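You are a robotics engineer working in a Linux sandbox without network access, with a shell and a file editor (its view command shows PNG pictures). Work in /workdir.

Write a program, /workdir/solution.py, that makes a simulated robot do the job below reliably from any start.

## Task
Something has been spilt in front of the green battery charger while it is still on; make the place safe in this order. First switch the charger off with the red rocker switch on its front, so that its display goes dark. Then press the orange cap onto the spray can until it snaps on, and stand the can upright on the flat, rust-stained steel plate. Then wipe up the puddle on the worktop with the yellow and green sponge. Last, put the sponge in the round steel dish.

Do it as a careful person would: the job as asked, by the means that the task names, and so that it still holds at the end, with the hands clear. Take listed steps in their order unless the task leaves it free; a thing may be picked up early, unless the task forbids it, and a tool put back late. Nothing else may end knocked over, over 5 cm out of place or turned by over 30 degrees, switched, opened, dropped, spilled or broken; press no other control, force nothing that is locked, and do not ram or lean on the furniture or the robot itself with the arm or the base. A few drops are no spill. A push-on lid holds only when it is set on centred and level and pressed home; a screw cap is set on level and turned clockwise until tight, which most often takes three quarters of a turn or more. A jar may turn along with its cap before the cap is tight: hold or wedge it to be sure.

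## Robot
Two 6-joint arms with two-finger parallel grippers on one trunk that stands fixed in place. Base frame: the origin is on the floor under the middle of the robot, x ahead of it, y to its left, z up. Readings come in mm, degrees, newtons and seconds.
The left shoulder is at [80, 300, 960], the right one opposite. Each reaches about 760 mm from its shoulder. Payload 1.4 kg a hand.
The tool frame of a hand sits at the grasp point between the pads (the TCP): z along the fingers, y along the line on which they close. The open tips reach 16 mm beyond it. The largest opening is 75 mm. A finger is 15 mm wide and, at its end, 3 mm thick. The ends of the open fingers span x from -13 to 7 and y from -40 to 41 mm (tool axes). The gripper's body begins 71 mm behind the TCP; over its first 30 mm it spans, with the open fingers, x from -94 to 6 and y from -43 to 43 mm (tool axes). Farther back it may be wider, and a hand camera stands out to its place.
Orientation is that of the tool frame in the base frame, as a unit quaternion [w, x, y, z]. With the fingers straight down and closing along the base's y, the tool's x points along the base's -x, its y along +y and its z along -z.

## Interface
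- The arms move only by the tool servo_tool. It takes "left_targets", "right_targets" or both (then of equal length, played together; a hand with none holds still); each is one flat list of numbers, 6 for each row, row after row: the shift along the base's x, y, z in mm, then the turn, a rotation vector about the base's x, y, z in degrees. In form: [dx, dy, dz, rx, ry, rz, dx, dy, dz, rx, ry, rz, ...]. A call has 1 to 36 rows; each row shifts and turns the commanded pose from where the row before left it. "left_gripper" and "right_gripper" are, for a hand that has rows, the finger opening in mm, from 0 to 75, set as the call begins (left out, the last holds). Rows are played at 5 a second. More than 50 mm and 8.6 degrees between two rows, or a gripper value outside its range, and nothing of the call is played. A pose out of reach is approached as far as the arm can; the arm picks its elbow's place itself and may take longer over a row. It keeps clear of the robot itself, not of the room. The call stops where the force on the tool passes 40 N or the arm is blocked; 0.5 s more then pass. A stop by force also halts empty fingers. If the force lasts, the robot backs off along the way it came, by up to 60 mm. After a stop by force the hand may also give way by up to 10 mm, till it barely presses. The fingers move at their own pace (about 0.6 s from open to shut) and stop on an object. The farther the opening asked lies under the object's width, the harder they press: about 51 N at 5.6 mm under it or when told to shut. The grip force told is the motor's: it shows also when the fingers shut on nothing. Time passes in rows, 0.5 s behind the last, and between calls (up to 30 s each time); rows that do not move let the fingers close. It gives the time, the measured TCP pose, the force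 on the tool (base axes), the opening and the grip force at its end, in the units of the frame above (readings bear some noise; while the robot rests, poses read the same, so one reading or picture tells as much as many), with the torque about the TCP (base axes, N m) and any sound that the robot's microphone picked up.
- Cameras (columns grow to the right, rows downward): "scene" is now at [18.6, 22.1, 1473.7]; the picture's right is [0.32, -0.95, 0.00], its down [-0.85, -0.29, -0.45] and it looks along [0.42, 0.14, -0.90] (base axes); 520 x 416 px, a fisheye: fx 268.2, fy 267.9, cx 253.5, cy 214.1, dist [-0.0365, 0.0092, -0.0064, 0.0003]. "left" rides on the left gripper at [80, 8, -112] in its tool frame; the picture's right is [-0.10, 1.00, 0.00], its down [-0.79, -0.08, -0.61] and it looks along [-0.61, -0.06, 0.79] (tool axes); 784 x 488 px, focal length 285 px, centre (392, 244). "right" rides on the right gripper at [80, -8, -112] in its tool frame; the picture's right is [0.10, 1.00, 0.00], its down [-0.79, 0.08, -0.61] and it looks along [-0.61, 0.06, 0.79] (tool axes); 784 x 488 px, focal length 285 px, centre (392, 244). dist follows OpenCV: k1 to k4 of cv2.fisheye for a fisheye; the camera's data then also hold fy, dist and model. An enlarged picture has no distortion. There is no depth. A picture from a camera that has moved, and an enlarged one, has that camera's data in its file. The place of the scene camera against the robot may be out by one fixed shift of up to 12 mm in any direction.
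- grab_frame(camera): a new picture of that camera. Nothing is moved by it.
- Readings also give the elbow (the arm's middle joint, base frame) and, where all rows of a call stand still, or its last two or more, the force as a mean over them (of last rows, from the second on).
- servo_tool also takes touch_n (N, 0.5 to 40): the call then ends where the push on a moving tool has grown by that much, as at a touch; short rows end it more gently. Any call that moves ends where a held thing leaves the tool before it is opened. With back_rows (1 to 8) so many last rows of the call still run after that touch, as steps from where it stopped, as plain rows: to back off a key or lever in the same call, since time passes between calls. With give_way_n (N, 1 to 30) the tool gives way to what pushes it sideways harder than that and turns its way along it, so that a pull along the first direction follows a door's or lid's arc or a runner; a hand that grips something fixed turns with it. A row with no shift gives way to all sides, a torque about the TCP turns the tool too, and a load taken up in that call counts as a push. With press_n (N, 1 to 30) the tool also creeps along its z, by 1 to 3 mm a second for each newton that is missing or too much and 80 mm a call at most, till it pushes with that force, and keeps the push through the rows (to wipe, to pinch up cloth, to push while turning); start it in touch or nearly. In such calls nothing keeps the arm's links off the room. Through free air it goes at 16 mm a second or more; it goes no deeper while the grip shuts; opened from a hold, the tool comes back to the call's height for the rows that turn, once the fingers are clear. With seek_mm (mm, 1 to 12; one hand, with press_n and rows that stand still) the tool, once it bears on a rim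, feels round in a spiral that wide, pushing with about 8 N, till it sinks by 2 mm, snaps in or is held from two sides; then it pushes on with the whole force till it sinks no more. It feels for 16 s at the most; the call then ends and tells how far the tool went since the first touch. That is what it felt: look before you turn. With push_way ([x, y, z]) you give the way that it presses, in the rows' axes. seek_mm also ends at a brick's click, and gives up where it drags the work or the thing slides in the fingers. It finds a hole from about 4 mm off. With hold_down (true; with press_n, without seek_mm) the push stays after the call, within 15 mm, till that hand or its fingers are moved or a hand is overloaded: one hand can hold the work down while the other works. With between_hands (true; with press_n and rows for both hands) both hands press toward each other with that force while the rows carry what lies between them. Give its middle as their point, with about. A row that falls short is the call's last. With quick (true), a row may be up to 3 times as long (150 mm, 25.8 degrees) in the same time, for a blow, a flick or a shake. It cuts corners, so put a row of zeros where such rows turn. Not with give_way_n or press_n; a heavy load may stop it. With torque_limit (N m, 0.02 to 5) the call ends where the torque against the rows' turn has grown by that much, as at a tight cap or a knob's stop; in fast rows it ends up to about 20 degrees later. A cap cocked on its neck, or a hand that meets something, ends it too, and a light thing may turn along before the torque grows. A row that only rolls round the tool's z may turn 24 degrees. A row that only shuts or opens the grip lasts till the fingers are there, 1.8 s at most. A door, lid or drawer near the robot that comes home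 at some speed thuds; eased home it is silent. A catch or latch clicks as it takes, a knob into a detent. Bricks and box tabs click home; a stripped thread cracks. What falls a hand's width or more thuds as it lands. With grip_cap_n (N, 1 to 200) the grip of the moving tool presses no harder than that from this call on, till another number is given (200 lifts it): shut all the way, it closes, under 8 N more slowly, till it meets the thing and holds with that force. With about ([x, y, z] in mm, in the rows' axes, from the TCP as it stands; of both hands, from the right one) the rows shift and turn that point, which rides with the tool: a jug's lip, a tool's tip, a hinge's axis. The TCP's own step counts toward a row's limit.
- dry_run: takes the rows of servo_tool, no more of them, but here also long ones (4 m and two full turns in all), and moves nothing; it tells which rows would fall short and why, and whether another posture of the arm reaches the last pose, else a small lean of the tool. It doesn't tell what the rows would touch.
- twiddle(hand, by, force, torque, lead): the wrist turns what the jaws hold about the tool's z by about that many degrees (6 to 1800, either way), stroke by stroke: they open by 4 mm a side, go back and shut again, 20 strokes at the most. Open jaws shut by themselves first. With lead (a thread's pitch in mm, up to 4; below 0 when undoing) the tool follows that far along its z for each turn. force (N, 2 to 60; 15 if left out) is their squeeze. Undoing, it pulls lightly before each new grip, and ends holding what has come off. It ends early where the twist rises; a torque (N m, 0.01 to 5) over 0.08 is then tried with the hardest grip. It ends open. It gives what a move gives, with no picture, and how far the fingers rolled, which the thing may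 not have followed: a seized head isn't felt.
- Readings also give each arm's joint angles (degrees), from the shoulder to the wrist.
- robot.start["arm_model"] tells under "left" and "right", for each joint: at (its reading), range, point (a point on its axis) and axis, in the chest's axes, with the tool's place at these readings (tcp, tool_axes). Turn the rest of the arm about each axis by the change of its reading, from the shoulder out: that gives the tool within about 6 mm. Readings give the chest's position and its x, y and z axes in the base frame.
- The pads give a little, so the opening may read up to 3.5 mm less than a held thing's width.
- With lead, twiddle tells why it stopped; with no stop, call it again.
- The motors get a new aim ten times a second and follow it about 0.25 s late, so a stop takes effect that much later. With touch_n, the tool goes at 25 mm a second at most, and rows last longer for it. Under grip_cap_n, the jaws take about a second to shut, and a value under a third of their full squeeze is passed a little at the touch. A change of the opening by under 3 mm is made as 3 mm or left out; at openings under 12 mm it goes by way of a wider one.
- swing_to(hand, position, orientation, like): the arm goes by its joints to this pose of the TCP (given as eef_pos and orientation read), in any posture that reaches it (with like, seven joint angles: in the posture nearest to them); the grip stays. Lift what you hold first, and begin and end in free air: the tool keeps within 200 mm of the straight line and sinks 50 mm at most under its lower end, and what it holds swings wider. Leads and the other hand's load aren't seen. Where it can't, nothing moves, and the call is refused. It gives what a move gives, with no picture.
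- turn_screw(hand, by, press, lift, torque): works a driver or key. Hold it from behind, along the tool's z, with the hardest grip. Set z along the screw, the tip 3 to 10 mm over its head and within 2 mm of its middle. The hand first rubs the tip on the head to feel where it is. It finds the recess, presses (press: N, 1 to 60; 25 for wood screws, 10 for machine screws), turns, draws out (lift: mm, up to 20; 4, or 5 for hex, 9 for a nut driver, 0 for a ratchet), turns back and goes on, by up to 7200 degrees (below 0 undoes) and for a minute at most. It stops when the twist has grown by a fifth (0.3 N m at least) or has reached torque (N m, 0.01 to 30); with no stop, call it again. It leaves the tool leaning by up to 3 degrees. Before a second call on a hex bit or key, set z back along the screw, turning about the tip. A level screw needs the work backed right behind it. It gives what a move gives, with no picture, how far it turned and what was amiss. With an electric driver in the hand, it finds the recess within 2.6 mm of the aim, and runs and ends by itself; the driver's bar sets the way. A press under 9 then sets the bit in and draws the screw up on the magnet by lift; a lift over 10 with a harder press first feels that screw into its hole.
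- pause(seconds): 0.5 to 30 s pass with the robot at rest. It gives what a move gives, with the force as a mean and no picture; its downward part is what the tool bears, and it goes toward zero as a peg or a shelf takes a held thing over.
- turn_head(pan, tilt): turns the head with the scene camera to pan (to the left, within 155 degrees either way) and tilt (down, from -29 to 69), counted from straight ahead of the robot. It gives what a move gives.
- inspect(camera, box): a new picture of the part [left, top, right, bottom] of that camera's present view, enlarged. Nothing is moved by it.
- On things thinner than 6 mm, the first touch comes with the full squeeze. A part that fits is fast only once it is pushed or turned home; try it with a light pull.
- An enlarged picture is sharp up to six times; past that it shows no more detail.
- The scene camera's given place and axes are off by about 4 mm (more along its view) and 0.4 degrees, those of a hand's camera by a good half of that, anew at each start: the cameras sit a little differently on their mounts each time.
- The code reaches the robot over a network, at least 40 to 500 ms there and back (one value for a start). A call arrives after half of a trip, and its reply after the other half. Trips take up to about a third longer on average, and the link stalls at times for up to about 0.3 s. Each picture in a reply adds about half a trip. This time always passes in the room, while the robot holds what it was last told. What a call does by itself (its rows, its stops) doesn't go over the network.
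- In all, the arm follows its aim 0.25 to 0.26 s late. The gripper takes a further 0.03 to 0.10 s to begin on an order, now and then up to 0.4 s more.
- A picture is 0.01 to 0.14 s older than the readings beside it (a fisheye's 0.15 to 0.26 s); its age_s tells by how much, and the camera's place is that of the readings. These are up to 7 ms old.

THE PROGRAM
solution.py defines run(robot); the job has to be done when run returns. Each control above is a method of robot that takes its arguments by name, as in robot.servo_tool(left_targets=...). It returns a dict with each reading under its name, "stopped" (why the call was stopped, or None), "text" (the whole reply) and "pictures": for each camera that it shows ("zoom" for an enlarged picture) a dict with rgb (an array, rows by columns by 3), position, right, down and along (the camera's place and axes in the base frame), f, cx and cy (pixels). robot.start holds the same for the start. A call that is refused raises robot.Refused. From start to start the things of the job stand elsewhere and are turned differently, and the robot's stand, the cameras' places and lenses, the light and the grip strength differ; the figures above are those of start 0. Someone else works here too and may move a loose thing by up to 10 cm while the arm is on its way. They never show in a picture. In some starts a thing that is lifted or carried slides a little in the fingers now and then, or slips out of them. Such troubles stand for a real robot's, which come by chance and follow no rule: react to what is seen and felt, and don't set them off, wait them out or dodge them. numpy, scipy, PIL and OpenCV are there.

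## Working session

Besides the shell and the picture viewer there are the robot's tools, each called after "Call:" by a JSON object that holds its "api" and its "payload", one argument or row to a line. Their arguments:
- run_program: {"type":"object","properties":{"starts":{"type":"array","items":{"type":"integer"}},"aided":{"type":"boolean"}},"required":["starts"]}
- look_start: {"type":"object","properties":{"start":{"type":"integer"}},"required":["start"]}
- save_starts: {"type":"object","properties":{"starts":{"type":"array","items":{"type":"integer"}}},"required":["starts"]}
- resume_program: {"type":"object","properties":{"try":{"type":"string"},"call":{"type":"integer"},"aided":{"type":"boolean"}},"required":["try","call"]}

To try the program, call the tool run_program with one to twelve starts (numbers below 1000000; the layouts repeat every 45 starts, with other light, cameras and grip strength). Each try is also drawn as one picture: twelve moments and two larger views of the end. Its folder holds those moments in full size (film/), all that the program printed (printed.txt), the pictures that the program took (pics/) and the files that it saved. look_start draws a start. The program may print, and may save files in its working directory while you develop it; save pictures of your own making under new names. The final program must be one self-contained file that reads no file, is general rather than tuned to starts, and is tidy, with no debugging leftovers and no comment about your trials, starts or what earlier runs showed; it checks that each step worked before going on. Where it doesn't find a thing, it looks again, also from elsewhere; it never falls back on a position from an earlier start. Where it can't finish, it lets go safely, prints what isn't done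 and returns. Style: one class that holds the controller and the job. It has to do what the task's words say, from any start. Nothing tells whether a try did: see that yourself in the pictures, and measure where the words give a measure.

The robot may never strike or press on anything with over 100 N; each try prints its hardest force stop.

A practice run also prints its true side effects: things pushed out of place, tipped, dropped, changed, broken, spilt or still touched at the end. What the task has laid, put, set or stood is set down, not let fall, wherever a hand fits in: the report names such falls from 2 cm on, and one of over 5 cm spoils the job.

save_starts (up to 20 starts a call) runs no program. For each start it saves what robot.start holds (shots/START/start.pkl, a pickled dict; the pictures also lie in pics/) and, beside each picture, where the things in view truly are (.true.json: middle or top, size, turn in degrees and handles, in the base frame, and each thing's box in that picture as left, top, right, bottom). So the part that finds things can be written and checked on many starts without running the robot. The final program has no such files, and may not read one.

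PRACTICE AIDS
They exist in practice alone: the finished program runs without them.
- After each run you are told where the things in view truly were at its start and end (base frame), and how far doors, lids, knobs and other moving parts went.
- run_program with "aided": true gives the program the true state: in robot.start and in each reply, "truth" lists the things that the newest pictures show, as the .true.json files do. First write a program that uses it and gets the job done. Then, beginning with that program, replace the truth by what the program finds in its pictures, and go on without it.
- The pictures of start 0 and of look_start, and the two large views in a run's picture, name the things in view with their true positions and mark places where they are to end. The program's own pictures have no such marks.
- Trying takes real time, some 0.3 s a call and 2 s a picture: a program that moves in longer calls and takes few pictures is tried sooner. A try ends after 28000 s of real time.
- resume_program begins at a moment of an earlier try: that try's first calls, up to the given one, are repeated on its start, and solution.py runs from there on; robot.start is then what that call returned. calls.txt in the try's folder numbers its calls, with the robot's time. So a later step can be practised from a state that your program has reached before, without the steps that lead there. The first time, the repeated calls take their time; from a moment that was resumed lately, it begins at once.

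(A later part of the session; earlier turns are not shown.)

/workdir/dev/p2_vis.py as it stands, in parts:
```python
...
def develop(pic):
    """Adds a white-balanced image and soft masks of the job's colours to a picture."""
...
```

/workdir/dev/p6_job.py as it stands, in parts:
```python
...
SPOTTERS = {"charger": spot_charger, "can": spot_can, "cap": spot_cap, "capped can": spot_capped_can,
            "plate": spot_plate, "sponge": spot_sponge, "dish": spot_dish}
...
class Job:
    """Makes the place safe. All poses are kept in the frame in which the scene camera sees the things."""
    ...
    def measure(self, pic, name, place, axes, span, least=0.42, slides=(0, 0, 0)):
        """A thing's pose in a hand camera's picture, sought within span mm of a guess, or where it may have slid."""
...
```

Call:
{"api": "run_program", "payload": {
  "starts": [138,143,144,127,139,141,142,145,146,147,149,136],
  "aided": true
}}

```text
start 138: the program ran to its end; ended at 107 s after 64 calls; force stops 0; side effects: lubricant can/cap is still touched; sponge was laid on the spill, not wiped over it; picture: runs/049_start138/film.png
truly, at the start (base frame, mm): charger switch middle [719.0, 180.0, 979.0], turned to 12.0 degrees (shut -12.0, open 12.0); brake cleaner can middle [649.0, 251.0, 991.0], turned -175.0 degrees; steel plate middle [620.0, 365.0, 916.0], turned 0.0 degrees; sponge middle [546.0, -320.0, 926.0]; steel parts dish middle [687.0, -293.0, 931.0], turned -90.0 degrees; lid middle [600.0, 140.0, 933.0], turned -90.0 degrees; eighth drawer middle [710.0, -505.0, 757.0], slid to 0.0 (shut 0.0, open 420.0); battery charger middle [800.0, 240.0, 997.0], turned -90.0 degrees; seventh drawer middle [710.0, 49.0, 757.0], slid to 0.0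 (shut 0.0, open 420.0); socket case lid middle [671.0, 634.0, 920.0], turned to -0.0 degrees (shut 180.0, open 0.0); red charger lead middle [817.0, 187.0, 921.0]; black charger lead middle [830.0, 236.0, 915.0]; sixth drawer middle [710.0, 580.0, 757.0], slid to 0.0 (shut 0.0, open 420.0)
truly, at the end (base frame, mm): charger switch middle [719.0, 180.0, 979.0], turned to 12.0 degrees (shut -12.0, open 12.0); brake cleaner can middle [649.0, 251.0, 991.0], turned -175.0 degrees; steel plate middle [620.0, 365.0, 916.0], turned 0.0 degrees; sponge middle [546.0, -320.0, 926.0]; steel parts dish middle [687.0, -293.0, 931.0], turned -90.0 degrees; lid middle [649.0, 251.0, 1063.0], turned -80.0 degrees; battery charger middle [800.0, 240.0, 997.0], turned -90.0 degrees; red charger lead middle [817.0, 187.0, 921.0]; black charger lead middle [830.0, 236.0, 915.0]; red charger clamp middle [835.0, 52.0, 937.0], turned -167.0 degrees; black charger clamp middle [805.0, 33.0, 919.0], turned 180.0 degrees; seventh drawer middle [710.0, 49.0, 757.0], slid to 0.0 (shut 0.0, open 420.0); nail middle [930.0, 530.0, 998.0], slid to 0.0 (shut 0.0, open 32.0); socket case lid middle [671.0, 634.0, 920.0], turned to -0.0 degrees (shut 180.0, open 0.0); timber block middle [930.0, 530.0, 948.0], turned -94.0 degrees; charger cord middle [1032.0, 384.0, 979.0]
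truly, parts that move: charger switch turns from -12 (shut) to 12 (open) degrees: 12 at the start, 12 to 12 on the way, 12 at the end; eighth drawer slides from 0 (shut) to 420 (open) mm: 0 at the start, 0 to 0 on the way, 0 at the end; seventh drawer slides from 0 (shut) to 420 (open) mm: 0 at the start, 0 to 0 on the way, 0 at the end; socket case lid turns from 180 (shut) to 0 (open) degrees: -0 at the start, -0 to -0 on the way, -0 at the end; sixth drawer slides from 0 (shut) to 420 (open) mm: 0 at the start, 0 to 0 on the way, 0 at the end; nail slides from 0 (shut) to 32 (open) mm: 0 at the start, 0 to 0 on the way, 0 at the end
Trouble: the plate seems to have been moved.

start 143: the program ran to its end; ended at 84 s after 64 calls; force stops 0; side effects: lubricant can/cap is still touched; sponge was laid on the spill, not wiped over it; picture: runs/049_start143/film.png
truly, at the start (base frame, mm): charger switch middle [669.0, 180.0, 979.0], turned to 12.0 degrees (shut -12.0, open 12.0); brake cleaner can middle [598.0, 240.0, 991.0], turned -32.0 degrees; steel plate middle [570.0, 365.0, 916.0], turned 0.0 degrees; sponge middle [505.0, -228.0, 926.0]; steel parts dish middle [594.0, -357.0, 931.0], turned -5.0 degrees; lid middle [550.0, 140.0, 933.0], turned -90.0 degrees; battery charger middle [750.0, 240.0, 997.0], turned -90.0 degrees; seventh drawer middle [660.0, 49.0, 757.0], slid to 0.0 (shut 0.0, open 420.0); red charger lead middle [767.0, 187.0, 921.0]; socket case lid middle [621.0, 634.0, 920.0], turned to -0.0 degrees (shut 180.0, open 0.0); sixth drawer middle [660.0, 580.0, 757.0], slid to 0.0 (shut 0.0, open 420.0); eighth drawer middle [660.0, -505.0, 757.0], slid to 0.0 (shut 0.0, open 420.0); black charger clamp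 middle [755.0, 33.0, 919.0], turned 180.0 degrees
truly, at the end (base frame, mm): charger switch middle [669.0, 180.0, 979.0], turned to 12.0 degrees (shut -12.0, open 12.0); brake cleaner can middle [598.0, 240.0, 991.0], turned -31.0 degrees; steel plate middle [570.0, 365.0, 916.0], turned 0.0 degrees; sponge middle [505.0, -228.0, 926.0]; steel parts dish middle [594.0, -357.0, 931.0], turned -5.0 degrees; lid middle [598.0, 240.0, 1063.0], turned -76.0 degrees; battery charger middle [750.0, 240.0, 997.0], turned -90.0 degrees; red charger lead middle [767.0, 187.0, 921.0]; black charger lead middle [780.0, 236.0, 915.0]; red charger clamp middle [785.0, 52.0, 937.0], turned -167.0 degrees; black charger clamp middle [755.0, 33.0, 919.0], turned 180.0 degrees; seventh drawer middle [660.0, 49.0, 757.0], slid to 0.0 (shut 0.0, open 420.0); nail middle [880.0, 530.0, 998.0], slid to 0.0 (shut 0.0, open 32.0); charger cord middle [982.0, 384.0, 979.0]; timber block middle [880.0, 530.0, 948.0], turned -94.0 degrees; socket case lid middle [621.0, 634.0, 920.0], turned to -0.0 degrees (shut 180.0, open 0.0)
truly, parts that move: charger switch turns from -12 (shut) to 12 (open) degrees: 12 at the start, 12 to 12 on the way, 12 at the end; seventh drawer slides from 0 (shut) to 420 (open) mm: 0 at the start, 0 to 0 on the way, 0 at the end; socket case lid turns from 180 (shut) to 0 (open) degrees: -0 at the start, -0 to -0 on the way, -0 at the end; sixth drawer slides from 0 (shut) to 420 (open) mm: 0 at the start, 0 to 0 on the way, 0 at the end; eighth drawer slides from 0 (shut) to 420 (open) mm: 0 at the start, 0 to 0 on the way, 0 at the end; nail slides from 0 (shut) to 32 (open) mm: 0 at the start, 0 to 0 on the way, 0 at the end
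Trouble: the plate seems to have been moved.

start 144: the program ran to its end; ended at 57 s after 48 calls; force stops 0; side effects: lubricant can/cap is still touched; sponge was laid on the spill, not wiped over it; picture: runs/049_start144/film.png
truly, at the start (base frame, mm): charger switch middle [669.0, 130.0, 979.0], turned to 12.0 degrees (shut -12.0, open 12.0); brake cleaner can middle [587.0, 190.0, 991.0], turned -106.0 degrees; steel plate middle [547.0, 318.0, 916.0], turned -173.0 degrees; sponge middle [566.0, -275.0, 926.0]; steel parts dish middle [634.0, -440.0, 931.0], turned -7.0 degrees; lid middle [550.0, 90.0, 933.0], turned -90.0 degrees; socket case lid middle [621.0, 584.0, 920.0], turned to -0.0 degrees (shut 180.0, open 0.0); sixth drawer middle [660.0, 530.0, 757.0], slid to 0.0 (shut 0.0, open 420.0); battery charger middle [750.0, 190.0, 997.0], turned -90.0 degrees; eighth drawer middle [660.0, -555.0, 757.0], slid to 0.0 (shut 0.0, open 420.0); black charger lead middle [780.0, 186.0, 915.0]; red charger lead middle [767.0, 137.0, 921.0]; seventh drawer middle [660.0, -1.0, 757.0], slid to 0.0 (shut 0.0, open 420.0); 13 mm wrench middle [816.0, -210.0, 914.0], turned 10.0 degrees
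truly, at the end (base frame, mm): charger switch middle [669.0, 130.0, 979.0], turned to 12.0 degrees (shut -12.0, open 12.0); brake cleaner can middle [589.0, 191.0, 991.0], turned -106.0 degrees; steel plate middle [547.0, 318.0, 916.0], turned -173.0 degrees; sponge middle [566.0, -275.0, 926.0]; steel parts dish middle [634.0, -440.0, 931.0], turned -7.0 degrees; lid middle [589.0, 191.0, 1063.0], turned -87.0 degrees; battery charger middle [750.0, 190.0, 997.0], turned -90.0 degrees; red charger lead middle [767.0, 137.0, 921.0]; black charger lead middle [780.0, 186.0, 915.0]; red charger clamp middle [785.0, 2.0, 937.0], turned -167.0 degrees; black charger clamp middle [755.0, -17.0, 919.0], turned 180.0 degrees; seventh drawer middle [660.0, -1.0, 757.0], slid to 0.0 (shut 0.0, open 420.0); nail middle [880.0, 480.0, 998.0], slid to 0.0 (shut 0.0, open 32.0); socket case lid middle [621.0, 584.0, 920.0], turned to -0.0 degrees (shut 180.0, open 0.0); timber block middle [880.0, 480.0, 948.0], turned -94.0 degrees; charger cord middle [982.0, 334.0, 979.0]
truly, parts that move: charger switch turns from -12 (shut) to 12 (open) degrees: 12 at the start, 12 to 12 on the way, 12 at the end; socket case lid turns from 180 (shut) to 0 (open) degrees: -0 at the start, -0 to -0 on the way, -0 at the end; sixth drawer slides from 0 (shut) to 420 (open) mm: 0 at the start, 0 to 0 on the way, 0 at the end; eighth drawer slides from 0 (shut) to 420 (open) mm: 0 at the start, 0 to 0 on the way, 0 at the end; seventh drawer slides from 0 (shut) to 420 (open) mm: 0 at the start, 0 to 0 on the way, 0 at the end; nail slides from 0 (shut) to 32 (open) mm: 0 at the start, 0 to 0 on the way, 0 at the end

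start 127: the program ran to its end; ended at 49 s after 42 calls; force stops 0; side effects: lubricant can/cap is still touched; sponge was laid on the spill, not wiped over it; picture: runs/049_start127/film.png
truly, at the start (base frame, mm): charger switch middle [669.0, 180.0, 979.0], turned to 12.0 degrees (shut -12.0, open 12.0); brake cleaner can middle [586.0, 254.0, 991.0], turned -92.0 degrees; steel plate middle [553.0, 362.0, 916.0], turned 5.0 degrees; sponge middle [570.0, -177.0, 926.0]; steel parts dish middle [648.0, -359.0, 931.0], turned -161.0 degrees; lid middle [550.0, 140.0, 933.0], turned -90.0 degrees; eighth drawer middle [660.0, -505.0, 757.0], slid to 0.0 (shut 0.0, open 420.0); battery charger middle [750.0, 240.0, 997.0], turned -90.0 degrees; seventh drawer middle [660.0, 49.0, 757.0], slid to 0.0 (shut 0.0, open 420.0); red charger lead middle [767.0, 187.0, 921.0]; black charger lead middle [780.0, 236.0, 915.0]; socket case lid middle [621.0, 634.0, 920.0], turned to -0.0 degrees (shut 180.0, open 0.0); sixth drawer middle [660.0, 580.0, 757.0], slid to 0.0 (shut 0.0, open 420.0); air chuck middle [775.0, -492.0, 919.0], turned -180.0 degrees; 13 mm wrench middle [816.0, -160.0, 914.0], turned 10.0 degrees; black charger clamp middle [755.0, 33.0, 919.0], turned 180.0 degrees
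truly, at the end (base frame, mm): charger switch middle [669.0, 180.0, 979.0], turned to 12.0 degrees (shut -12.0, open 12.0); brake cleaner can middle [585.0, 254.0, 991.0], turned -92.0 degrees; steel plate middle [553.0, 362.0, 916.0], turned 5.0 degrees; sponge middle [570.0, -177.0, 926.0]; steel parts dish middle [648.0, -359.0, 931.0], turned -161.0 degrees; lid middle [584.0, 254.0, 1063.0], turned -84.0 degrees; battery charger middle [750.0, 240.0, 997.0], turned -90.0 degrees; red charger lead middle [767.0, 187.0, 921.0]; black charger lead middle [780.0, 236.0, 915.0]; red charger clamp middle [785.0, 52.0, 937.0], turned -167.0 degrees; black charger clamp middle [755.0, 33.0, 919.0], turned 180.0 degrees; seventh drawer middle [660.0, 49.0, 757.0], slid to 0.0 (shut 0.0, open 420.0); socket case lid middle [621.0, 634.0, 920.0], turned to -0.0 degrees (shut 180.0, open 0.0); nail middle [880.0, 530.0, 998.0], slid to 0.0 (shut 0.0, open 32.0); timber block middle [880.0, 530.0, 948.0], turned -94.0 degrees; charger cord middle [982.0, 384.0, 979.0]
truly, parts that move: charger switch turns from -12 (shut) to 12 (open) degrees: 12 at the start, 12 to 12 on the way, 12 at the end; eighth drawer slides from 0 (shut) to 420 (open) mm: 0 at the start, 0 to 0 on the way, 0 at the end; seventh drawer slides from 0 (shut) to 420 (open) mm: 0 at the start, 0 to 0 on the way, 0 at the end; socket case lid turns from 180 (shut) to 0 (open) degrees: -0 at the start, -0 to -0 on the way, -0 at the end; sixth drawer slides from 0 (shut) to 420 (open) mm: 0 at the start, 0 to 0 on the way, 0 at the end; nail slides from 0 (shut) to 32 (open) mm: 0 at the start, 0 to 0 on the way, 0 at the end

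start 139: the program ran to its end; ended at 77 s after 49 calls; force stops 0; side effects: lubricant can/cap is still touched; sponge was laid on the spill, not wiped over it; picture: runs/049_start139/film.png
truly, at the start (base frame, mm): charger switch middle [669.0, 180.0, 979.0], turned to 12.0 degrees (shut -12.0, open 12.0); brake cleaner can middle [523.0, 253.0, 991.0], turned -105.0 degrees; steel plate middle [570.0, 365.0, 916.0], turned 0.0 degrees; sponge middle [519.0, -226.0, 926.0]; steel parts dish middle [681.0, -305.0, 931.0], turned 94.0 degrees; lid middle [550.0, 140.0, 933.0], turned -90.0 degrees; eighth drawer middle [660.0, -505.0, 757.0], slid to 0.0 (shut 0.0, open 420.0); 13 mm wrench middle [816.0, -160.0, 914.0], turned 10.0 degrees; air hose middle [841.0, -325.0, 916.0]
truly, at the end (base frame, mm): charger switch middle [669.0, 180.0, 979.0], turned to 12.0 degrees (shut -12.0, open 12.0); brake cleaner can middle [523.0, 253.0, 991.0], turned -105.0 degrees; steel plate middle [570.0, 365.0, 916.0], turned 0.0 degrees; sponge middle [519.0, -226.0, 926.0]; steel parts dish middle [681.0, -305.0, 931.0], turned 94.0 degrees; lid middle [523.0, 253.0, 1063.0], turned -106.0 degrees; battery charger middle [750.0, 240.0, 997.0], turned -90.0 degrees; red charger lead middle [767.0, 187.0, 921.0]; black charger lead middle [780.0, 236.0, 915.0]; black charger clamp middle [755.0, 33.0, 919.0], turned 180.0 degrees; red charger clamp middle [785.0, 52.0, 937.0], turned -167.0 degrees; seventh drawer middle [660.0, 49.0, 757.0], slid to 0.0 (shut 0.0, open 420.0); socket case lid middle [621.0, 634.0, 920.0], turned to -0.0 degrees (shut 180.0, open 0.0)
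truly, parts that move: charger switch turns from -12 (shut) to 12 (open) degrees: 12 at the start, 12 to 12 on the way, 12 at the end; eighth drawer slides from 0 (shut) to 420 (open) mm: 0 at the start, 0 to 0 on the way, 0 at the end; socket case lid turns from 180 (shut) to 0 (open) degrees: -0 at the start, -0 to -0 on the way, -0 at the end; seventh drawer slides from 0 (shut) to 420 (open) mm: 0 at the start, 0 to 0 on the way, 0 at the end

start 141: the program ran to its end; ended at 72 s after 52 calls; force stops 0; side effects: lubricant can/cap is still touched; sponge was laid on the spill, not wiped over it; picture: runs/049_start141/film.png
truly, at the start (base frame, mm): charger switch middle [669.0, 130.0, 979.0], turned to 12.0 degrees (shut -12.0, open 12.0); brake cleaner can middle [501.0, 175.0, 991.0], turned 179.0 degrees; steel plate middle [570.0, 315.0, 916.0], turned 0.0 degrees; sponge middle [574.0, -253.0, 926.0]; steel parts dish middle [576.0, -410.0, 931.0], turned 171.0 degrees; lid middle [550.0, 90.0, 933.0], turned -90.0 degrees; socket case lid middle [621.0, 584.0, 920.0], turned to -0.0 degrees (shut 180.0, open 0.0); sixth drawer middle [660.0, 530.0, 757.0], slid to 0.0 (shut 0.0, open 420.0); battery charger middle [750.0, 190.0, 997.0], turned -90.0 degrees; eighth drawer middle [660.0, -555.0, 757.0], slid to 0.0 (shut 0.0, open 420.0); black charger lead middle [780.0, 186.0, 915.0]; red charger lead middle [767.0, 137.0, 921.0]; seventh drawer middle [660.0, -1.0, 757.0], slid to 0.0 (shut 0.0, open 420.0); 13 mm wrench middle [816.0, -210.0, 914.0], turned 10.0 degrees; air chuck middle [775.0, -542.0, 919.0], turned -180.0 degrees
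truly, at the end (base frame, mm): charger switch middle [669.0, 130.0, 979.0], turned to 12.0 degrees (shut -12.0, open 12.0); brake cleaner can middle [502.0, 175.0, 991.0], turned 179.0 degrees; steel plate middle [570.0, 315.0, 916.0], turned 0.0 degrees; sponge middle [574.0, -253.0, 926.0]; steel parts dish middle [576.0, -410.0, 931.0], turned 171.0 degrees; lid middle [502.0, 175.0, 1063.0], turned -141.0 degrees; battery charger middle [750.0, 190.0, 997.0], turned -90.0 degrees; red charger lead middle [767.0, 137.0, 921.0]; black charger lead middle [780.0, 186.0, 915.0]; black charger clamp middle [755.0, -17.0, 919.0], turned 180.0 degrees; red charger clamp middle [785.0, 2.0, 937.0], turned -167.0 degrees; seventh drawer middle [660.0, -1.0, 757.0], slid to 0.0 (shut 0.0, open 420.0)
truly, parts that move: charger switch turns from -12 (shut) to 12 (open) degrees: 12 at the start, 12 to 12 on the way, 12 at the end; socket case lid turns from 180 (shut) to 0 (open) degrees: -0 at the start, -0 to -0 on the way, -0 at the end; sixth drawer slides from 0 (shut) to 420 (open) mm: 0 at the start, 0 to 0 on the way, 0 at the end; eighth drawer slides from 0 (shut) to 420 (open) mm: 0 at the start, 0 to 0 on the way, 0 at the end; seventh drawer slides from 0 (shut) to 420 (open) mm: 0 at the start, 0 to 0 on the way, 0 at the end

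start 142: the program ran to its end; ended at 64 s after 51 calls; force stops 0; side effects: lubricant can/cap is still touched; sponge was laid on the spill, not wiped over it; picture: runs/049_start142/film.png
truly, at the start (base frame, mm): charger switch middle [619.0, 130.0, 979.0], turned to 12.0 degrees (shut -12.0, open 12.0); brake cleaner can middle [524.0, 200.0, 991.0], turned 101.0 degrees; steel plate middle [528.0, 327.0, 916.0], turned 179.0 degrees; sponge middle [458.0, -275.0, 926.0]; steel parts dish middle [525.0, -417.0, 931.0], turned -176.0 degrees; lid middle [500.0, 90.0, 933.0], turned -90.0 degrees; socket case lid middle [571.0, 584.0, 920.0], turned to -0.0 degrees (shut 180.0, open 0.0); sixth drawer middle [610.0, 530.0, 757.0], slid to 0.0 (shut 0.0, open 420.0); eighth drawer middle [610.0, -555.0, 757.0], slid to 0.0 (shut 0.0, open 420.0); battery charger middle [700.0, 190.0, 997.0], turned -90.0 degrees; black charger lead middle [730.0, 186.0, 915.0]; red charger lead middle [717.0, 137.0, 921.0]; seventh drawer middle [610.0, -1.0, 757.0], slid to 0.0 (shut 0.0, open 420.0)
truly, at the end (base frame, mm): charger switch middle [619.0, 130.0, 979.0], turned to 12.0 degrees (shut -12.0, open 12.0); brake cleaner can middle [524.0, 200.0, 991.0], turned 101.0 degrees; steel plate middle [528.0, 327.0, 916.0], turned 179.0 degrees; sponge middle [458.0, -275.0, 926.0]; steel parts dish middle [525.0, -417.0, 931.0], turned -176.0 degrees; lid middle [523.0, 200.0, 1063.0], turned -94.0 degrees; battery charger middle [700.0, 190.0, 997.0], turned -90.0 degrees; red charger lead middle [717.0, 137.0, 921.0]; black charger lead middle [730.0, 186.0, 915.0]; red charger clamp middle [735.0, 2.0, 937.0], turned -167.0 degrees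; black charger clamp middle [705.0, -17.0, 919.0], turned 180.0 degrees; seventh drawer middle [610.0, -1.0, 757.0], slid to 0.0 (shut 0.0, open 420.0); socket case lid middle [571.0, 584.0, 920.0], turned to -0.0 degrees (shut 180.0, open 0.0); nail middle [830.0, 480.0, 998.0], slid to 0.0 (shut 0.0, open 32.0); timber block middle [830.0, 480.0, 948.0], turned -94.0 degrees; charger cord middle [932.0, 334.0, 979.0]
truly, parts that move: charger switch turns from -12 (shut) to 12 (open) degrees: 12 at the start, 12 to 12 on the way, 12 at the end; socket case lid turns from 180 (shut) to 0 (open) degrees: -0 at the start, -0 to -0 on the way, -0 at the end; sixth drawer slides from 0 (shut) to 420 (open) mm: 0 at the start, 0 to 0 on the way, 0 at the end; eighth drawer slides from 0 (shut) to 420 (open) mm: 0 at the start, 0 to 0 on the way, 0 at the end; seventh drawer slides from 0 (shut) to 420 (open) mm: 0 at the start, 0 to 0 on the way, 0 at the end; nail slides from 0 (shut) to 32 (open) mm: 0 at the start, 0 to 0 on the way, 0 at the end

start 145: the program ran to its end; ended at 85 s after 56 calls; force stops 0; side effects: lubricant can/cap is still touched; sponge was laid on the spill, not wiped over it; picture: runs/049_start145/film.png
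truly, at the start (base frame, mm): charger switch middle [619.0, 180.0, 979.0], turned to 12.0 degrees (shut -12.0, open 12.0); brake cleaner can middle [457.0, 236.0, 991.0], turned 26.0 degrees; steel plate middle [520.0, 365.0, 916.0], turned 0.0 degrees; sponge middle [540.0, -207.0, 926.0]; steel parts dish middle [547.0, -361.0, 931.0], turned 8.0 degrees; lid middle [500.0, 140.0, 933.0], turned -90.0 degrees; eighth drawer middle [610.0, -505.0, 757.0], slid to 0.0 (shut 0.0, open 420.0); battery charger middle [700.0, 240.0, 997.0], turned -90.0 degrees; seventh drawer middle [610.0, 49.0, 757.0], slid to 0.0 (shut 0.0, open 420.0); socket case lid middle [571.0, 634.0, 920.0], turned to -0.0 degrees (shut 180.0, open 0.0); red charger lead middle [717.0, 187.0, 921.0]; black charger lead middle [730.0, 236.0, 915.0]; sixth drawer middle [610.0, 580.0, 757.0], slid to 0.0 (shut 0.0, open 420.0)
truly, at the end (base frame, mm): charger switch middle [619.0, 180.0, 979.0], turned to 12.0 degrees (shut -12.0, open 12.0); brake cleaner can middle [457.0, 236.0, 991.0], turned 26.0 degrees; steel plate middle [520.0, 365.0, 916.0], turned 0.0 degrees; sponge middle [540.0, -207.0, 926.0]; steel parts dish middle [547.0, -361.0, 931.0], turned 8.0 degrees; lid middle [457.0, 236.0, 1063.0], turned -133.0 degrees; battery charger middle [700.0, 240.0, 997.0], turned -90.0 degrees; red charger lead middle [717.0, 187.0, 921.0]; black charger lead middle [730.0, 236.0, 915.0]; black charger clamp middle [705.0, 33.0, 919.0], turned 180.0 degrees; red charger clamp middle [735.0, 52.0, 937.0], turned -167.0 degrees; seventh drawer middle [610.0, 49.0, 757.0], slid to 0.0 (shut 0.0, open 420.0); socket case lid middle [571.0, 634.0, 920.0], turned to -0.0 degrees (shut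 180.0, open 0.0)
truly, parts that move: charger switch turns from -12 (shut) to 12 (open) degrees: 12 at the start, 12 to 12 on the way, 12 at the end; eighth drawer slides from 0 (shut) to 420 (open) mm: 0 at the start, 0 to 0 on the way, 0 at the end; seventh drawer slides from 0 (shut) to 420 (open) mm: 0 at the start, 0 to 0 on the way, 0 at the end; socket case lid turns from 180 (shut) to 0 (open) degrees: -0 at the start, -0 to -0 on the way, -0 at the end; sixth drawer slides from 0 (shut) to 420 (open) mm: 0 at the start, 0 to 0 on the way, 0 at the end

start 146: the program ran to its end; ended at 73 s after 48 calls; force stops 0; side effects: lubricant can/cap is still touched; sponge was laid on the spill, not wiped over it; picture: runs/049_start146/film.png
truly, at the start (base frame, mm): charger switch middle [669.0, 130.0, 979.0], turned to 12.0 degrees (shut -12.0, open 12.0); brake cleaner can middle [502.0, 204.0, 991.0], turned -92.0 degrees; steel plate middle [570.0, 315.0, 916.0], turned 0.0 degrees; sponge middle [606.0, -261.0, 926.0]; steel parts dish middle [612.0, -424.0, 931.0], turned 7.0 degrees; lid middle [550.0, 90.0, 933.0], turned -90.0 degrees; socket case lid middle [621.0, 584.0, 920.0], turned to -0.0 degrees (shut 180.0, open 0.0); sixth drawer middle [660.0, 530.0, 757.0], slid to 0.0 (shut 0.0, open 420.0); battery charger middle [750.0, 190.0, 997.0], turned -90.0 degrees; eighth drawer middle [660.0, -555.0, 757.0], slid to 0.0 (shut 0.0, open 420.0); black charger lead middle [780.0, 186.0, 915.0]; red charger lead middle [767.0, 137.0, 921.0]; seventh drawer middle [660.0, -1.0, 757.0], slid to 0.0 (shut 0.0, open 420.0); 13 mm wrench middle [816.0, -210.0, 914.0], turned 10.0 degrees; air chuck middle [775.0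, -542.0, 919.0], turned -180.0 degrees; air hose middle [841.0, -375.0, 916.0]
truly, at the end (base frame, mm): charger switch middle [669.0, 130.0, 979.0], turned to 12.0 degrees (shut -12.0, open 12.0); brake cleaner can middle [500.0, 204.0, 991.0], turned -92.0 degrees; steel plate middle [570.0, 315.0, 916.0], turned 0.0 degrees; sponge middle [606.0, -261.0, 926.0]; steel parts dish middle [612.0, -424.0, 931.0], turned 7.0 degrees; lid middle [499.0, 204.0, 1063.0], turned -109.0 degrees; battery charger middle [750.0, 190.0, 997.0], turned -90.0 degrees; red charger lead middle [767.0, 137.0, 921.0]; black charger lead middle [780.0, 186.0, 915.0]; black charger clamp middle [755.0, -17.0, 919.0], turned 180.0 degrees; red charger clamp middle [785.0, 2.0, 937.0], turned -167.0 degrees; seventh drawer middle [660.0, -1.0, 757.0], slid to 0.0 (shut 0.0, open 420.0); socket case lid middle [621.0, 584.0, 920.0], turned to -0.0 degrees (shut 180.0, open 0.0)
truly, parts that move: charger switch turns from -12 (shut) to 12 (open) degrees: 12 at the start, 12 to 12 on the way, 12 at the end; socket case lid turns from 180 (shut) to 0 (open) degrees: -0 at the start, -0 to -0 on the way, -0 at the end; sixth drawer slides from 0 (shut) to 420 (open) mm: 0 at the start, 0 to 0 on the way, 0 at the end; eighth drawer slides from 0 (shut) to 420 (open) mm: 0 at the start, 0 to 0 on the way, 0 at the end; seventh drawer slides from 0 (shut) to 420 (open) mm: 0 at the start, 0 to 0 on the way, 0 at the end

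start 147: the program ran to its end; ended at 58 s after 48 calls; force stops 0; side effects: lubricant can/cap is still touched; sponge was laid on the spill, not wiped over it; picture: runs/049_start147/film.png
truly, at the start (base frame, mm): charger switch middle [669.0, 230.0, 979.0], turned to 12.0 degrees (shut -12.0, open 12.0); brake cleaner can middle [511.0, 286.0, 991.0], turned -48.0 degrees; steel plate middle [570.0, 415.0, 916.0], turned 0.0 degrees; sponge middle [506.0, -172.0, 926.0]; steel parts dish middle [665.0, -269.0, 931.0], turned -77.0 degrees; lid middle [550.0, 190.0, 933.0], turned -90.0 degrees; eighth drawer middle [660.0, -455.0, 757.0], slid to 0.0 (shut 0.0, open 420.0); air chuck middle [775.0, -442.0, 919.0], turned -180.0 degrees; seventh drawer middle [660.0, 99.0, 757.0], slid to 0.0 (shut 0.0, open 420.0); air hose middle [841.0, -275.0, 916.0]
truly, at the end (base frame, mm): charger switch middle [669.0, 230.0, 979.0], turned to 12.0 degrees (shut -12.0, open 12.0); brake cleaner can middle [510.0, 286.0, 991.0], turned -47.0 degrees; steel plate middle [570.0, 415.0, 916.0], turned 0.0 degrees; sponge middle [506.0, -172.0, 926.0]; steel parts dish middle [665.0, -269.0, 931.0], turned -77.0 degrees; lid middle [509.0, 287.0, 1063.0], turned -148.0 degrees; battery charger middle [750.0, 290.0, 997.0], turned -90.0 degrees; red charger lead middle [767.0, 237.0, 921.0]; black charger lead middle [780.0, 286.0, 915.0]; black charger clamp middle [755.0, 83.0, 919.0], turned 180.0 degrees; red charger clamp middle [785.0, 102.0, 937.0], turned -167.0 degrees; seventh drawer middle [660.0, 99.0, 757.0], slid to 0.0 (shut 0.0, open 420.0); socket case lid middle [621.0, 684.0, 920.0], turned to -0.0 degrees (shut 180.0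, open 0.0)
truly, parts that move: charger switch turns from -12 (shut) to 12 (open) degrees: 12 at the start, 12 to 12 on the way, 12 at the end; eighth drawer slides from 0 (shut) to 420 (open) mm: 0 at the start, 0 to 0 on the way, 0 at the end; seventh drawer slides from 0 (shut) to 420 (open) mm: 0 at the start, 0 to 0 on the way, 0 at the end; socket case lid turns from 180 (shut) to 0 (open) degrees: -0 at the start, -0 to -0 on the way, -0 at the end

start 149: the program ran to its end; ended at 56 s after 48 calls; force stops 0; side effects: lubricant can/cap is still touched; sponge was laid on the spill, not wiped over it; picture: runs/049_start149/film.png
truly, at the start (base frame, mm): charger switch middle [669.0, 130.0, 979.0], turned to 12.0 degrees (shut -12.0, open 12.0); brake cleaner can middle [553.0, 181.0, 991.0], turned -4.0 degrees; steel plate middle [570.0, 315.0, 916.0], turned 0.0 degrees; sponge middle [528.0, -247.0, 926.0]; steel parts dish middle [634.0, -416.0, 931.0], turned -26.0 degrees; lid middle [550.0, 90.0, 933.0], turned -90.0 degrees; socket case lid middle [621.0, 584.0, 920.0], turned to -0.0 degrees (shut 180.0, open 0.0); sixth drawer middle [660.0, 530.0, 757.0], slid to 0.0 (shut 0.0, open 420.0); battery charger middle [750.0, 190.0, 997.0], turned -90.0 degrees; black charger lead middle [780.0, 186.0, 915.0]; red charger lead middle [767.0, 137.0, 921.0]; seventh drawer middle [660.0, -1.0, 757.0], slid to 0.0 (shut 0.0, open 420.0)
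truly, at the end (base frame, mm): charger switch middle [669.0, 130.0, 979.0], turned to 12.0 degrees (shut -12.0, open 12.0); brake cleaner can middle [553.0, 181.0, 991.0], turned -4.0 degrees; steel plate middle [570.0, 315.0, 916.0], turned 0.0 degrees; sponge middle [528.0, -247.0, 926.0]; steel parts dish middle [634.0, -416.0, 931.0], turned -26.0 degrees; lid middle [553.0, 181.0, 1063.0], turned -143.0 degrees; battery charger middle [750.0, 190.0, 997.0], turned -90.0 degrees; red charger lead middle [767.0, 137.0, 921.0]; black charger lead middle [780.0, 186.0, 915.0]; black charger clamp middle [755.0, -17.0, 919.0], turned 180.0 degrees; red charger clamp middle [785.0, 2.0, 937.0], turned -167.0 degrees; seventh drawer middle [660.0, -1.0, 757.0], slid to 0.0 (shut 0.0, open 420.0); socket case lid middle [621.0, 584.0, 920.0], turned to -0.0 degrees (shut 180.0, open 0.0); nail middle [880.0, 480.0, 998.0], slid to 0.0 (shut 0.0, open 32.0)
truly, parts that move: charger switch turns from -12 (shut) to 12 (open) degrees: 12 at the start, 12 to 12 on the way, 12 at the end; socket case lid turns from 180 (shut) to 0 (open) degrees: -0 at the start, -0 to -0 on the way, -0 at the end; sixth drawer slides from 0 (shut) to 420 (open) mm: 0 at the start, 0 to 0 on the way, 0 at the end; seventh drawer slides from 0 (shut) to 420 (open) mm: 0 at the start, 0 to 0 on the way, 0 at the end; nail slides from 0 (shut) to 32 (open) mm: 0 at the start, 0 to 0 on the way, 0 at the end

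start 136: the program ran to its end; ended at 56 s after 46 calls; force stops 0; side effects: lubricant can/cap is still touched; sponge was laid on the spill, not wiped over it; picture: runs/049_start136/film.png
truly, at the start (base frame, mm): charger switch middle [669.0, 180.0, 979.0], turned to 12.0 degrees (shut -12.0, open 12.0); brake cleaner can middle [560.0, 242.0, 991.0], turned 26.0 degrees; steel plate middle [540.0, 380.0, 916.0], turned -1.0 degrees; sponge middle [510.0, -319.0, 926.0]; steel parts dish middle [660.0, -280.0, 931.0], turned -90.0 degrees; lid middle [550.0, 140.0, 933.0], turned -90.0 degrees; battery charger middle [750.0, 240.0, 997.0], turned -90.0 degrees; seventh drawer middle [660.0, 49.0, 757.0], slid to 0.0 (shut 0.0, open 420.0); red charger lead middle [767.0, 187.0, 921.0]; black charger lead middle [780.0, 236.0, 915.0]; socket case lid middle [621.0, 634.0, 920.0], turned to -0.0 degrees (shut 180.0, open 0.0); sixth drawer middle [660.0, 580.0, 757.0], slid to 0.0 (shut 0.0, open 420.0); eighth drawer middle [660.0, -505.0, 757.0], slid to 0.0 (shut 0.0, open 420.0); black charger clamp middle [755.0, 33.0, 919.0], turned 180.0 degrees
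truly, at the end (base frame, mm): charger switch middle [669.0, 180.0, 979.0], turned to 12.0 degrees (shut -12.0, open 12.0); brake cleaner can middle [561.0, 242.0, 991.0], turned 26.0 degrees; steel plate middle [540.0, 380.0, 916.0], turned -1.0 degrees; sponge middle [510.0, -319.0, 926.0]; steel parts dish middle [660.0, -280.0, 931.0], turned -90.0 degrees; lid middle [561.0, 242.0, 1063.0], turned -105.0 degrees; battery charger middle [750.0, 240.0, 997.0], turned -90.0 degrees; red charger lead middle [767.0, 187.0, 921.0]; black charger lead middle [780.0, 236.0, 915.0]; red charger clamp middle [785.0, 52.0, 937.0], turned -167.0 degrees; black charger clamp middle [755.0, 33.0, 919.0], turned 180.0 degrees; seventh drawer middle [660.0, 49.0, 757.0], slid to 0.0 (shut 0.0, open 420.0); socket case lid middle [621.0, 634.0, 920.0], turned to -0.0 degrees (shut 180.0, open 0.0); nail middle [880.0, 530.0, 998.0], slid to 0.0 (shut 0.0, open 32.0); timber block middle [880.0, 530.0, 948.0], turned -94.0 degrees
truly, parts that move: charger switch turns from -12 (shut) to 12 (open) degrees: 12 at the start, 12 to 12 on the way, 12 at the end; seventh drawer slides from 0 (shut) to 420 (open) mm: 0 at the start, 0 to 0 on the way, 0 at the end; socket case lid turns from 180 (shut) to 0 (open) degrees: -0 at the start, -0 to -0 on the way, -0 at the end; sixth drawer slides from 0 (shut) to 420 (open) mm: 0 at the start, 0 to 0 on the way, 0 at the end; eighth drawer slides from 0 (shut) to 420 (open) mm: 0 at the start, 0 to 0 on the way, 0 at the end; nail slides from 0 (shut) to 32 (open) mm: 0 at the start, 0 to 0 on the way, 0 at the end
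```

```bash
cd /workdir; grep TRUTH runs/049_start*/log.txt | sed 's/runs.049_start//; s/.log.txt:TRUTH//'; python3 dev/sum.py 045 | head -40
```

```text
127 pre off [0. 0. 81.] tilt 1 0 can [586.0, 254.0, 991.0] believed [-0.1 0.2 80.] [0.1 0.] radial -5 lean 58
127 post off [-1. 0. 72.] tilt 1 1 can [585.0, 254.0, 991.0] believed [-1.9 0.1 71.2] [-0. 0.] radial -5 lean 58
136 pre off [0. 0. 80.] tilt 0 0 can [560.0, 242.0, 991.0] believed [0.8 0.2 79.6] [0.2 0.] radial -7 lean 68
136 post off [0. 0. 72.] tilt 0 0 can [561.0, 242.0, 991.0] believed [2.1 1.2 71.4] [0.3 -0.4] radial -7 lean 69
138 pre off [0. 0. 78.] tilt 0 0 can [649.0, 251.0, 991.0] believed [0.3 0.6 77.8] [-0. 0.2] radial -4 lean 62
138 post off [0. 0. 72.] tilt 0 0 can [649.0, 251.0, 991.0] believed [0.5 -0.3 70.9] [0. -0.3] radial -4 lean 63
139 pre off [0. 0. 83.] tilt 1 0 can [523.0, 253.0, 991.0] believed [0.6 0.1 83.] [-0. -0.2] radial -6 lean 62
139 post off [0. 0. 72.] tilt 0 0 can [523.0, 253.0, 991.0] believed [-0.7 0.4 71.3] [-0.2 -0.1] radial -6 lean 62
141 pre off [0. 1. 81.] tilt 0 0 can [501.0, 175.0, 991.0] believed [-0.2 -0.4 80.2] [-0.2 -0.1] radial -16 lean 68
141 post off [0. 0. 72.] tilt 0 0 can [502.0, 175.0, 991.0] believed [0.4 -0.1 71.5] [-0.2 -0.1] radial -16 lean 68
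142 pre off [-1. 1. 81.] tilt 0 0 can [524.0, 200.0, 991.0] believed [-0.4 1. 81.] [0.2 0.1] radial -13 lean 71
142 post off [-1. 0. 72.] tilt 1 0 can [524.0, 200.0, 991.0] believed [-0.5 0.6 71.6] [0.4 0.6] radial -13 lean 70
143 pre off [-1. 0. 81.] tilt 0 0 can [598.0, 240.0, 991.0] believed [-0.1 0.2 80.7] [0. 0.1] radial -6 lean 64
143 post off [0. 0. 72.] tilt 0 0 can [598.0, 240.0, 991.0] believed [1. 0.9 71.5] [0.1 -0.] radial -6 lean 64
144 pre off [1. 2. 80.] tilt 0 0 can [587.0, 190.0, 991.0] believed [0.3 0.4 79.7] [-0. -0.1] radial -12 lean 68
144 post off [0. 0. 72.] tilt 0 0 can [589.0, 191.0, 991.0] believed [0.9 -1.3 71.4] [0.1 -0.5] radial -12 lean 69
145 pre off [0. -1. 82.] tilt 1 0 can [457.0, 236.0, 991.0] believed [-0.4 -0.3 81.7] [-0.2 -0.] radial -9 lean 66
145 post off [0. 0. 72.] tilt 0 0 can [457.0, 236.0, 991.0] believed [-0.4 0. 72.] [-0. -0.2] radial -9 lean 66
146 pre off [-1. 0. 82.] tilt 1 0 can [502.0, 204.0, 991.0] believed [0. -0.2 81.3] [0.1 0.1] radial -13 lean 45
146 post off [-1. 0. 72.] tilt 1 1 can [500.0, 204.0, 991.0] believed [-1.3 -0.4 71.8] [0.2 0.3] radial -13 lean 44
147 pre off [-1. 0. 83.] tilt 2 0 can [511.0, 286.0, 991.0] believed [-0.1 0.6 81.8] [-0.1 0.1] radial -2 lean 55
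147 post off [-1. 1. 72.] tilt 1 1 can [510.0, 286.0, 991.0] believed [-1.8 0.6 71.3] [-0.3 0.3] radial -2 lean 55
149 pre off [0. 0. 80.] tilt 0 0 can [553.0, 181.0, 991.0] believed [-0.4 0.4 80.3] [0.2 0.1] radial -13 lean 56
149 post off [0. 0. 72.] tilt 0 0 can [553.0, 181.0, 991.0] believed [-0.7 0.1 71.9] [0. -0.4] radial -13 lean 56
138 settles 62 x1.2 unmet [] ['fit26_cap:0.56', 'fit28_cap:0.55', 'fit30_cap:0.59', 'fit54_cappedcan:0.61', 'fit68_sponge:0.38', 'fit73_sponge:0.60'] press; click; cap_can ('the plate seems to have been moved'); NOSNAP; NOSNAP; snap; wet [1415]; wipe ('the sponge is not where it was'); STOP row 2 (right hand): the held thing left the tool; the comma; wet None
139 settles 59 x1.1 unmet [] ['fit20_cap:0.53', 'fit22_cap:0.49', 'fit37_cappedcan:0.57', 'fit38_cappedcan:0.50', 'fit39_cappedcan:0.43', 'fit40_cappedcan:0.48', 'fit41_cappedcan:0.50', 'fit42_cappedcan:0.48', 'fit58_sponge:0.25', 'fit63_sponge:0.57'] unfold Refused('it found no way there; nothing moved'); press; click; snap; wet [1383]; wipe ('the sponge is not where it was'); wet None
140 settles 44 x1.5 unmet ['2.3/1.8'] ['fit22_cap:0.54'] press; click; snap; wet [1287]; STOP row 4 (right hand): the held thing left the tool; the comma; wet None
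141 settles 55 x1.4 unmet ['2.5/1.8'] ['fit20_cap:0.49', 'fit22_cap:0.45', 'fit24_cap:0.50', 'fit39_cappedcan:0.61'] press; click; snap; wet [1425]; wet None
142 settles 52 x1.1 unmet [] ['fit20_cap:0.47', 'fit22_cap:0.47', 'fit24_cap:0.48', 'fit39_cappedcan:0.58', 'fit41_cappedcan:0.58', 'fit42_cappedcan:0.57', 'fit43_cappedcan:0.53', 'fit44_cappedcan:0.56', 'fit46_cappedcan:0.52'] press; click; snap; wet [1374]; STOP row 2 (right hand): the held thing left the tool; the comma; STOP row 2 (right hand): the held thing left the tool; the comma; wet None
143 settles 46 x1.3 unmet [] ['fit20_cap:0.55', 'fit22_cap:0.52'] press; click; NOSNAP; NOSNAP; snap; wet [1406]; wet None
144 settles 26 x2.0 unmet ['2.1/1.8', '27.0/9.0', '23.2/9.0', '13.3/9.0', '105.3/9.0'] ['fit20_cap:0.57', 'fit22_cap:0.49', 'fit30_cap:0.60'] press; click; NOSNAP; NOSNAP; NOSNAP; STOP row 18 (left hand): the arm was blocked; the commanded pose; snap; cap_can ('the left arm was stopped (stopped in row 18 (left hand): the arm was blocked; the commanded pose is ; regroup ('the left hand does not get to its place'); SHORTrow 6 (row 6: the arm can't take that pose from this posture; short by 5.0 mm an; SHORTrow 1 (row 1: the arm can't take that pose from this posture; short by 5.0 mm an; SHORTrow 1 (row 1: the arm can't take that pose from this posture; short by 10.0 mm a; cap_can ('the left arm does not reach so far'); cap_can ('the can is not to be seen'); cap_can ('the can is not to be seen'); cap_can ('the can is not to be seen'); STOP row 18 (left hand): the force on the tool passed its limit; [t211 let_go/travel n19 [309.9  thud]; let_go ('the left arm was stopped (stopped in row 18 (left hand): the force on the tool passed its limit at 40
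145 settles 56 x1.1 unmet ['1.8/1.8'] ['fit29_cap:0.58', 'fit31_cap:0.43', 'fit33_cap:0.56'] press; click; cap_can ('the cap has slipped out of the fingers'); snap; wet [1414]; STOP row 3 (right hand): the held thing left the tool; the comma; wet None
146 settles 55 x1.3 unmet ['2.2/1.8'] ['fit16_cap:0.56', 'fit18_cap:0.61', 'fit20_cap:0.54', 'fit22_cap:0.53', 'fit24_cap:0.58', 'fit37_cappedcan:0.57', 'fit39_cappedcan:0.59', 'fit40_cappedcan:0.57', 'fit41_cappedcan:0.61', 'fit42_cappedcan:0.60', 'fit44_cappedcan:0.61'] press; click; snap; wet [1406]; wet None
147 settles 46 x1.4 unmet ['1.6/1.6'] ['fit18_cap:0.58', 'fit20_cap:0.51', 'fit22_cap:0.49', 'fit24_cap:0.54', 'fit37_cappedcan:0.59', 'fit38_cappedcan:0.58', 'fit39_cappedcan:0.59', 'fit41_cappedcan:0.59', 'fit42_cappedcan:0.61', 'fit43_cappedcan:0.56', 'fit45_cappedcan:0.60'] press; click; snap; wet [1317]; wet None
148 settles 43 x1.1 unmet [] ['fit20_cap:0.60', 'fit22_cap:0.55', 'fit24_cap:0.57', 'fit38_cappedcan:0.61', 'fit60_sponge:0.59'] press; click; snap; wet [1398]; wet None
149 settles 47 x1.3 unmet [] ['fit20_cap:0.59', 'fit22_cap:0.55', 'fit39_cappedcan:0.54', 'fit41_cappedcan:0.58'] press; click; snap; wet [1355]; wet None
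```

```bash
cd /workdir; cat > dev/cmp.py <<'E'
import sys,pickle,glob,os,re
D=sys.argv[1]
for f in ('p0_head','p1_geom','p2_vis','p3_shapes','p4_arm','p5_find','p6_job'): exec(open(f'/workdir/{D}/{f}.py').read())
from multiprocessing import Pool
cv2.setNumThreads(1)
_fit=fit; last=[None]
def fit(*a,**k):
    last[0]=_fit(*a,**k); return last[0]
def one(f):
    if '/sc' in f:
        pic=develop(pickle.load(open(f,'rb'))); return f,{n:SPOTTERS[n](pic) for n in ('cap','capped can')}
    pic,name,p,a,ar,kw=pickle.load(open(f,'rb'))
    try: Job.measure(None,develop(pic),name,p,a,*ar,**kw)
    except RuntimeError: pass
    return f,{name+(' held' if kw else ''):last[0]}
F=sorted(glob.glob('runs/04[45]_start*/fit*_cappedcan.pkl'))+sorted(glob.glob('runs/04[45]_start*/fit*_cap.pkl'))+sorted(glob.glob('runs/04[45]_start*/sc*.pkl'))[::2]
with Pool(2) as pool: R=dict(pool.map(one,F,8))
pickle.dump(R,open(f'/tmp/cmp_{D}.pkl','wb')); print(len(R))
E
time python3 dev/cmp.py dev_bak_048; python3 dev/cmp.py dev; cat > /tmp/c2.py <<'E'
import pickle,numpy as np,collections
np.set_printoptions(precision=2,suppress=True,linewidth=200)
A=pickle.load(open('/tmp/cmp_dev_bak_048.pkl','rb')); B=pickle.load(open('/tmp/cmp_dev.pkl','rb'))
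G=collections.defaultdict(list)
for f in A:
    for n in A[f]:
        a,b=A[f][n],B[f][n]; key=('scene ' if '/sc' in f else '')+n
        if (a is None)!=(b is None): print('DIFF',f,n,a and (a[0],round(a[2],2)),b and (b[0],round(b[2],2)))
        elif a is not None:
            d=b[0]-a[0]; G[key].append([*d,a[2],b[2]])
            if np.linalg.norm(d)>6: print('FAR',f,n,d,round(a[2],2),round(b[2],2))
for k,v in G.items():
    v=np.array(v); print(k,len(v),'d mean',v[:,:3].mean(0),'sd',v[:,:3].std(0),'share old',np.percentile(v[:,3],[0,5,50]),'new',np.percentile(v[:,4],[0,5,50]))
E
python3 /tmp/c2.py
```

```text
1010
1010
FAR runs/044_start127/fit42_cappedcan.pkl capped can held [-0.36  0.14 14.71] 0.51 0.61
FAR runs/044_start2001/fit42_cappedcan.pkl capped can held [-6.74 -2.02 -0.66] 0.69 0.68
FAR runs/044_start2001/fit44_cappedcan.pkl capped can held [-6.04 -1.52 -0.57] 0.73 0.67
FAR runs/044_start2016/fit39_cappedcan.pkl capped can held [-6.03 -1.41 -0.67] 0.68 0.68
FAR runs/044_start2016/fit40_cappedcan.pkl capped can held [-8.61 -2.41 -1.07] 0.66 0.58
FAR runs/044_start2016/fit41_cappedcan.pkl capped can held [-6.81 -2.22 -0.74] 0.68 0.61
FAR runs/044_start2024/fit40_cappedcan.pkl capped can held [-9.1   1.91 -1.21] 0.58 0.6
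FAR runs/044_start2044/fit41_cappedcan.pkl capped can held [-5.85  1.77 -0.8 ] 0.6 0.58
FAR runs/044_start2044/fit42_cappedcan.pkl capped can held [-6.27  1.5  -0.86] 0.57 0.53
FAR runs/044_start2046/fit37_cappedcan.pkl capped can held [-7.24 -0.52 -0.91] 0.63 0.64
FAR runs/044_start2046/fit39_cappedcan.pkl capped can held [-8.63 -1.32 -1.17] 0.64 0.64
FAR runs/044_start2047/fit39_cappedcan.pkl capped can held [-6.47 -0.84 -0.78] 0.63 0.59
FAR runs/044_start2047/fit40_cappedcan.pkl capped can held [-6.79 -1.17 -0.84] 0.63 0.61
FAR runs/044_start2073/fit47_cappedcan.pkl capped can held [-9.7  -2.63 -1.23] 0.64 0.61
FAR runs/044_start58/fit37_cappedcan.pkl capped can held [-8.51 -0.56 -1.01] 0.66 0.63
FAR runs/044_start58/fit40_cappedcan.pkl capped can held [-9.66 -2.02 -1.13] 0.66 0.63
FAR runs/044_start58/fit44_cappedcan.pkl capped can held [-6.52 -1.98 -0.71] 0.65 0.63
FAR runs/045_start139/fit38_cappedcan.pkl capped can held [-1.65 -0.21 14.75] 0.5 0.58
FAR runs/045_start139/fit44_cappedcan.pkl capped can held [-7.24 -1.8  -0.74] 0.71 0.67
FAR runs/045_start140/fit37_cappedcan.pkl capped can held [-6.8   3.36 -0.84] 0.64 0.65
FAR runs/045_start141/fit37_cappedcan.pkl capped can held [-8.85  0.95 -1.14] 0.65 0.64
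FAR runs/045_start141/fit39_cappedcan.pkl capped can held [-6.45  3.36 -0.74] 0.61 0.61
FAR runs/045_start141/fit40_cappedcan.pkl capped can held [-10.14  -0.21  -1.26] 0.67 0.64
FAR runs/045_start141/fit44_cappedcan.pkl capped can held [-8.23 -1.4  -0.97] 0.68 0.68
FAR runs/045_start141/fit46_cappedcan.pkl capped can held [-7.8  -1.28 -0.91] 0.66 0.68
FAR runs/045_start142/fit46_cappedcan.pkl capped can held [ 9.49 -2.35  1.33] 0.52 0.55
FAR runs/045_start143/fit46_cappedcan.pkl capped can held [-7.32 -2.   -0.92] 0.66 0.63
FAR runs/045_start143/fit48_cappedcan.pkl capped can held [-7.16 -1.98 -0.91] 0.66 0.63
FAR runs/045_start146/fit38_cappedcan.pkl capped can held [-6.11  2.84 -0.73] 0.65 0.62
FAR runs/045_start148/fit37_cappedcan.pkl capped can held [-8.04 -0.76 -0.87] 0.63 0.63
FAR runs/045_start148/fit39_cappedcan.pkl capped can held [-9.32 -1.81 -1.  ] 0.64 0.62
FAR runs/045_start148/fit42_cappedcan.pkl capped can held [-11.    -3.76  -1.32] 0.69 0.64
FAR runs/045_start148/fit44_cappedcan.pkl capped can held [-8.95 -3.06 -1.06] 0.64 0.64
FAR runs/045_start149/fit41_cappedcan.pkl capped can held [-6.94  3.08 -0.68] 0.58 0.57
FAR runs/045_start149/fit42_cappedcan.pkl capped can held [-12.52   0.11  -1.45] 0.67 0.63
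FAR runs/045_start149/fit43_cappedcan.pkl capped can held [-15.59   1.55  -1.77] 0.65 0.54
FAR runs/045_start149/fit44_cappedcan.pkl capped can held [-16.16   2.04  -1.81] 0.63 0.53
FAR runs/045_start149/fit45_cappedcan.pkl capped can held [-8.1   2.07 -0.77] 0.62 0.57
DIFF runs/044_start2001/sc32.pkl capped can None (array([622.2 , 239.02, 910.  ]), np.float64(0.83))
capped can 46 d mean [-1.37  0.28  0.16] sd [2.35 0.48 0.09] share old [0.68 0.74 0.88] new [0.81 0.85 0.97]
capped can held 170 d mean [-2.41 -0.12 -0.04] sd [3.66 1.03 1.69] share old [0.43 0.5  0.64] new [0.43 0.52 0.63]
cap 183 d mean [-0.87 -0.03  0.7 ] sd [1.3  0.64 0.57] share old [0.43 0.49 0.71] new [0.53 0.59 0.91]
scene cap 57 d mean [0.88 0.25 0.  ] sd [0.05 0.06 0.  ] share old [0.77 0.86 1.  ] new [0.77 0.86 1.  ]
scene capped can 124 d mean [1.73 1.04 0.  ] sd [0.31 0.29 0.  ] share old [0.65 0.87 1.  ] new [0.65 0.88 1.  ]
real	0m45.931s
user	1m27.418s
sys	0m2.749s
```

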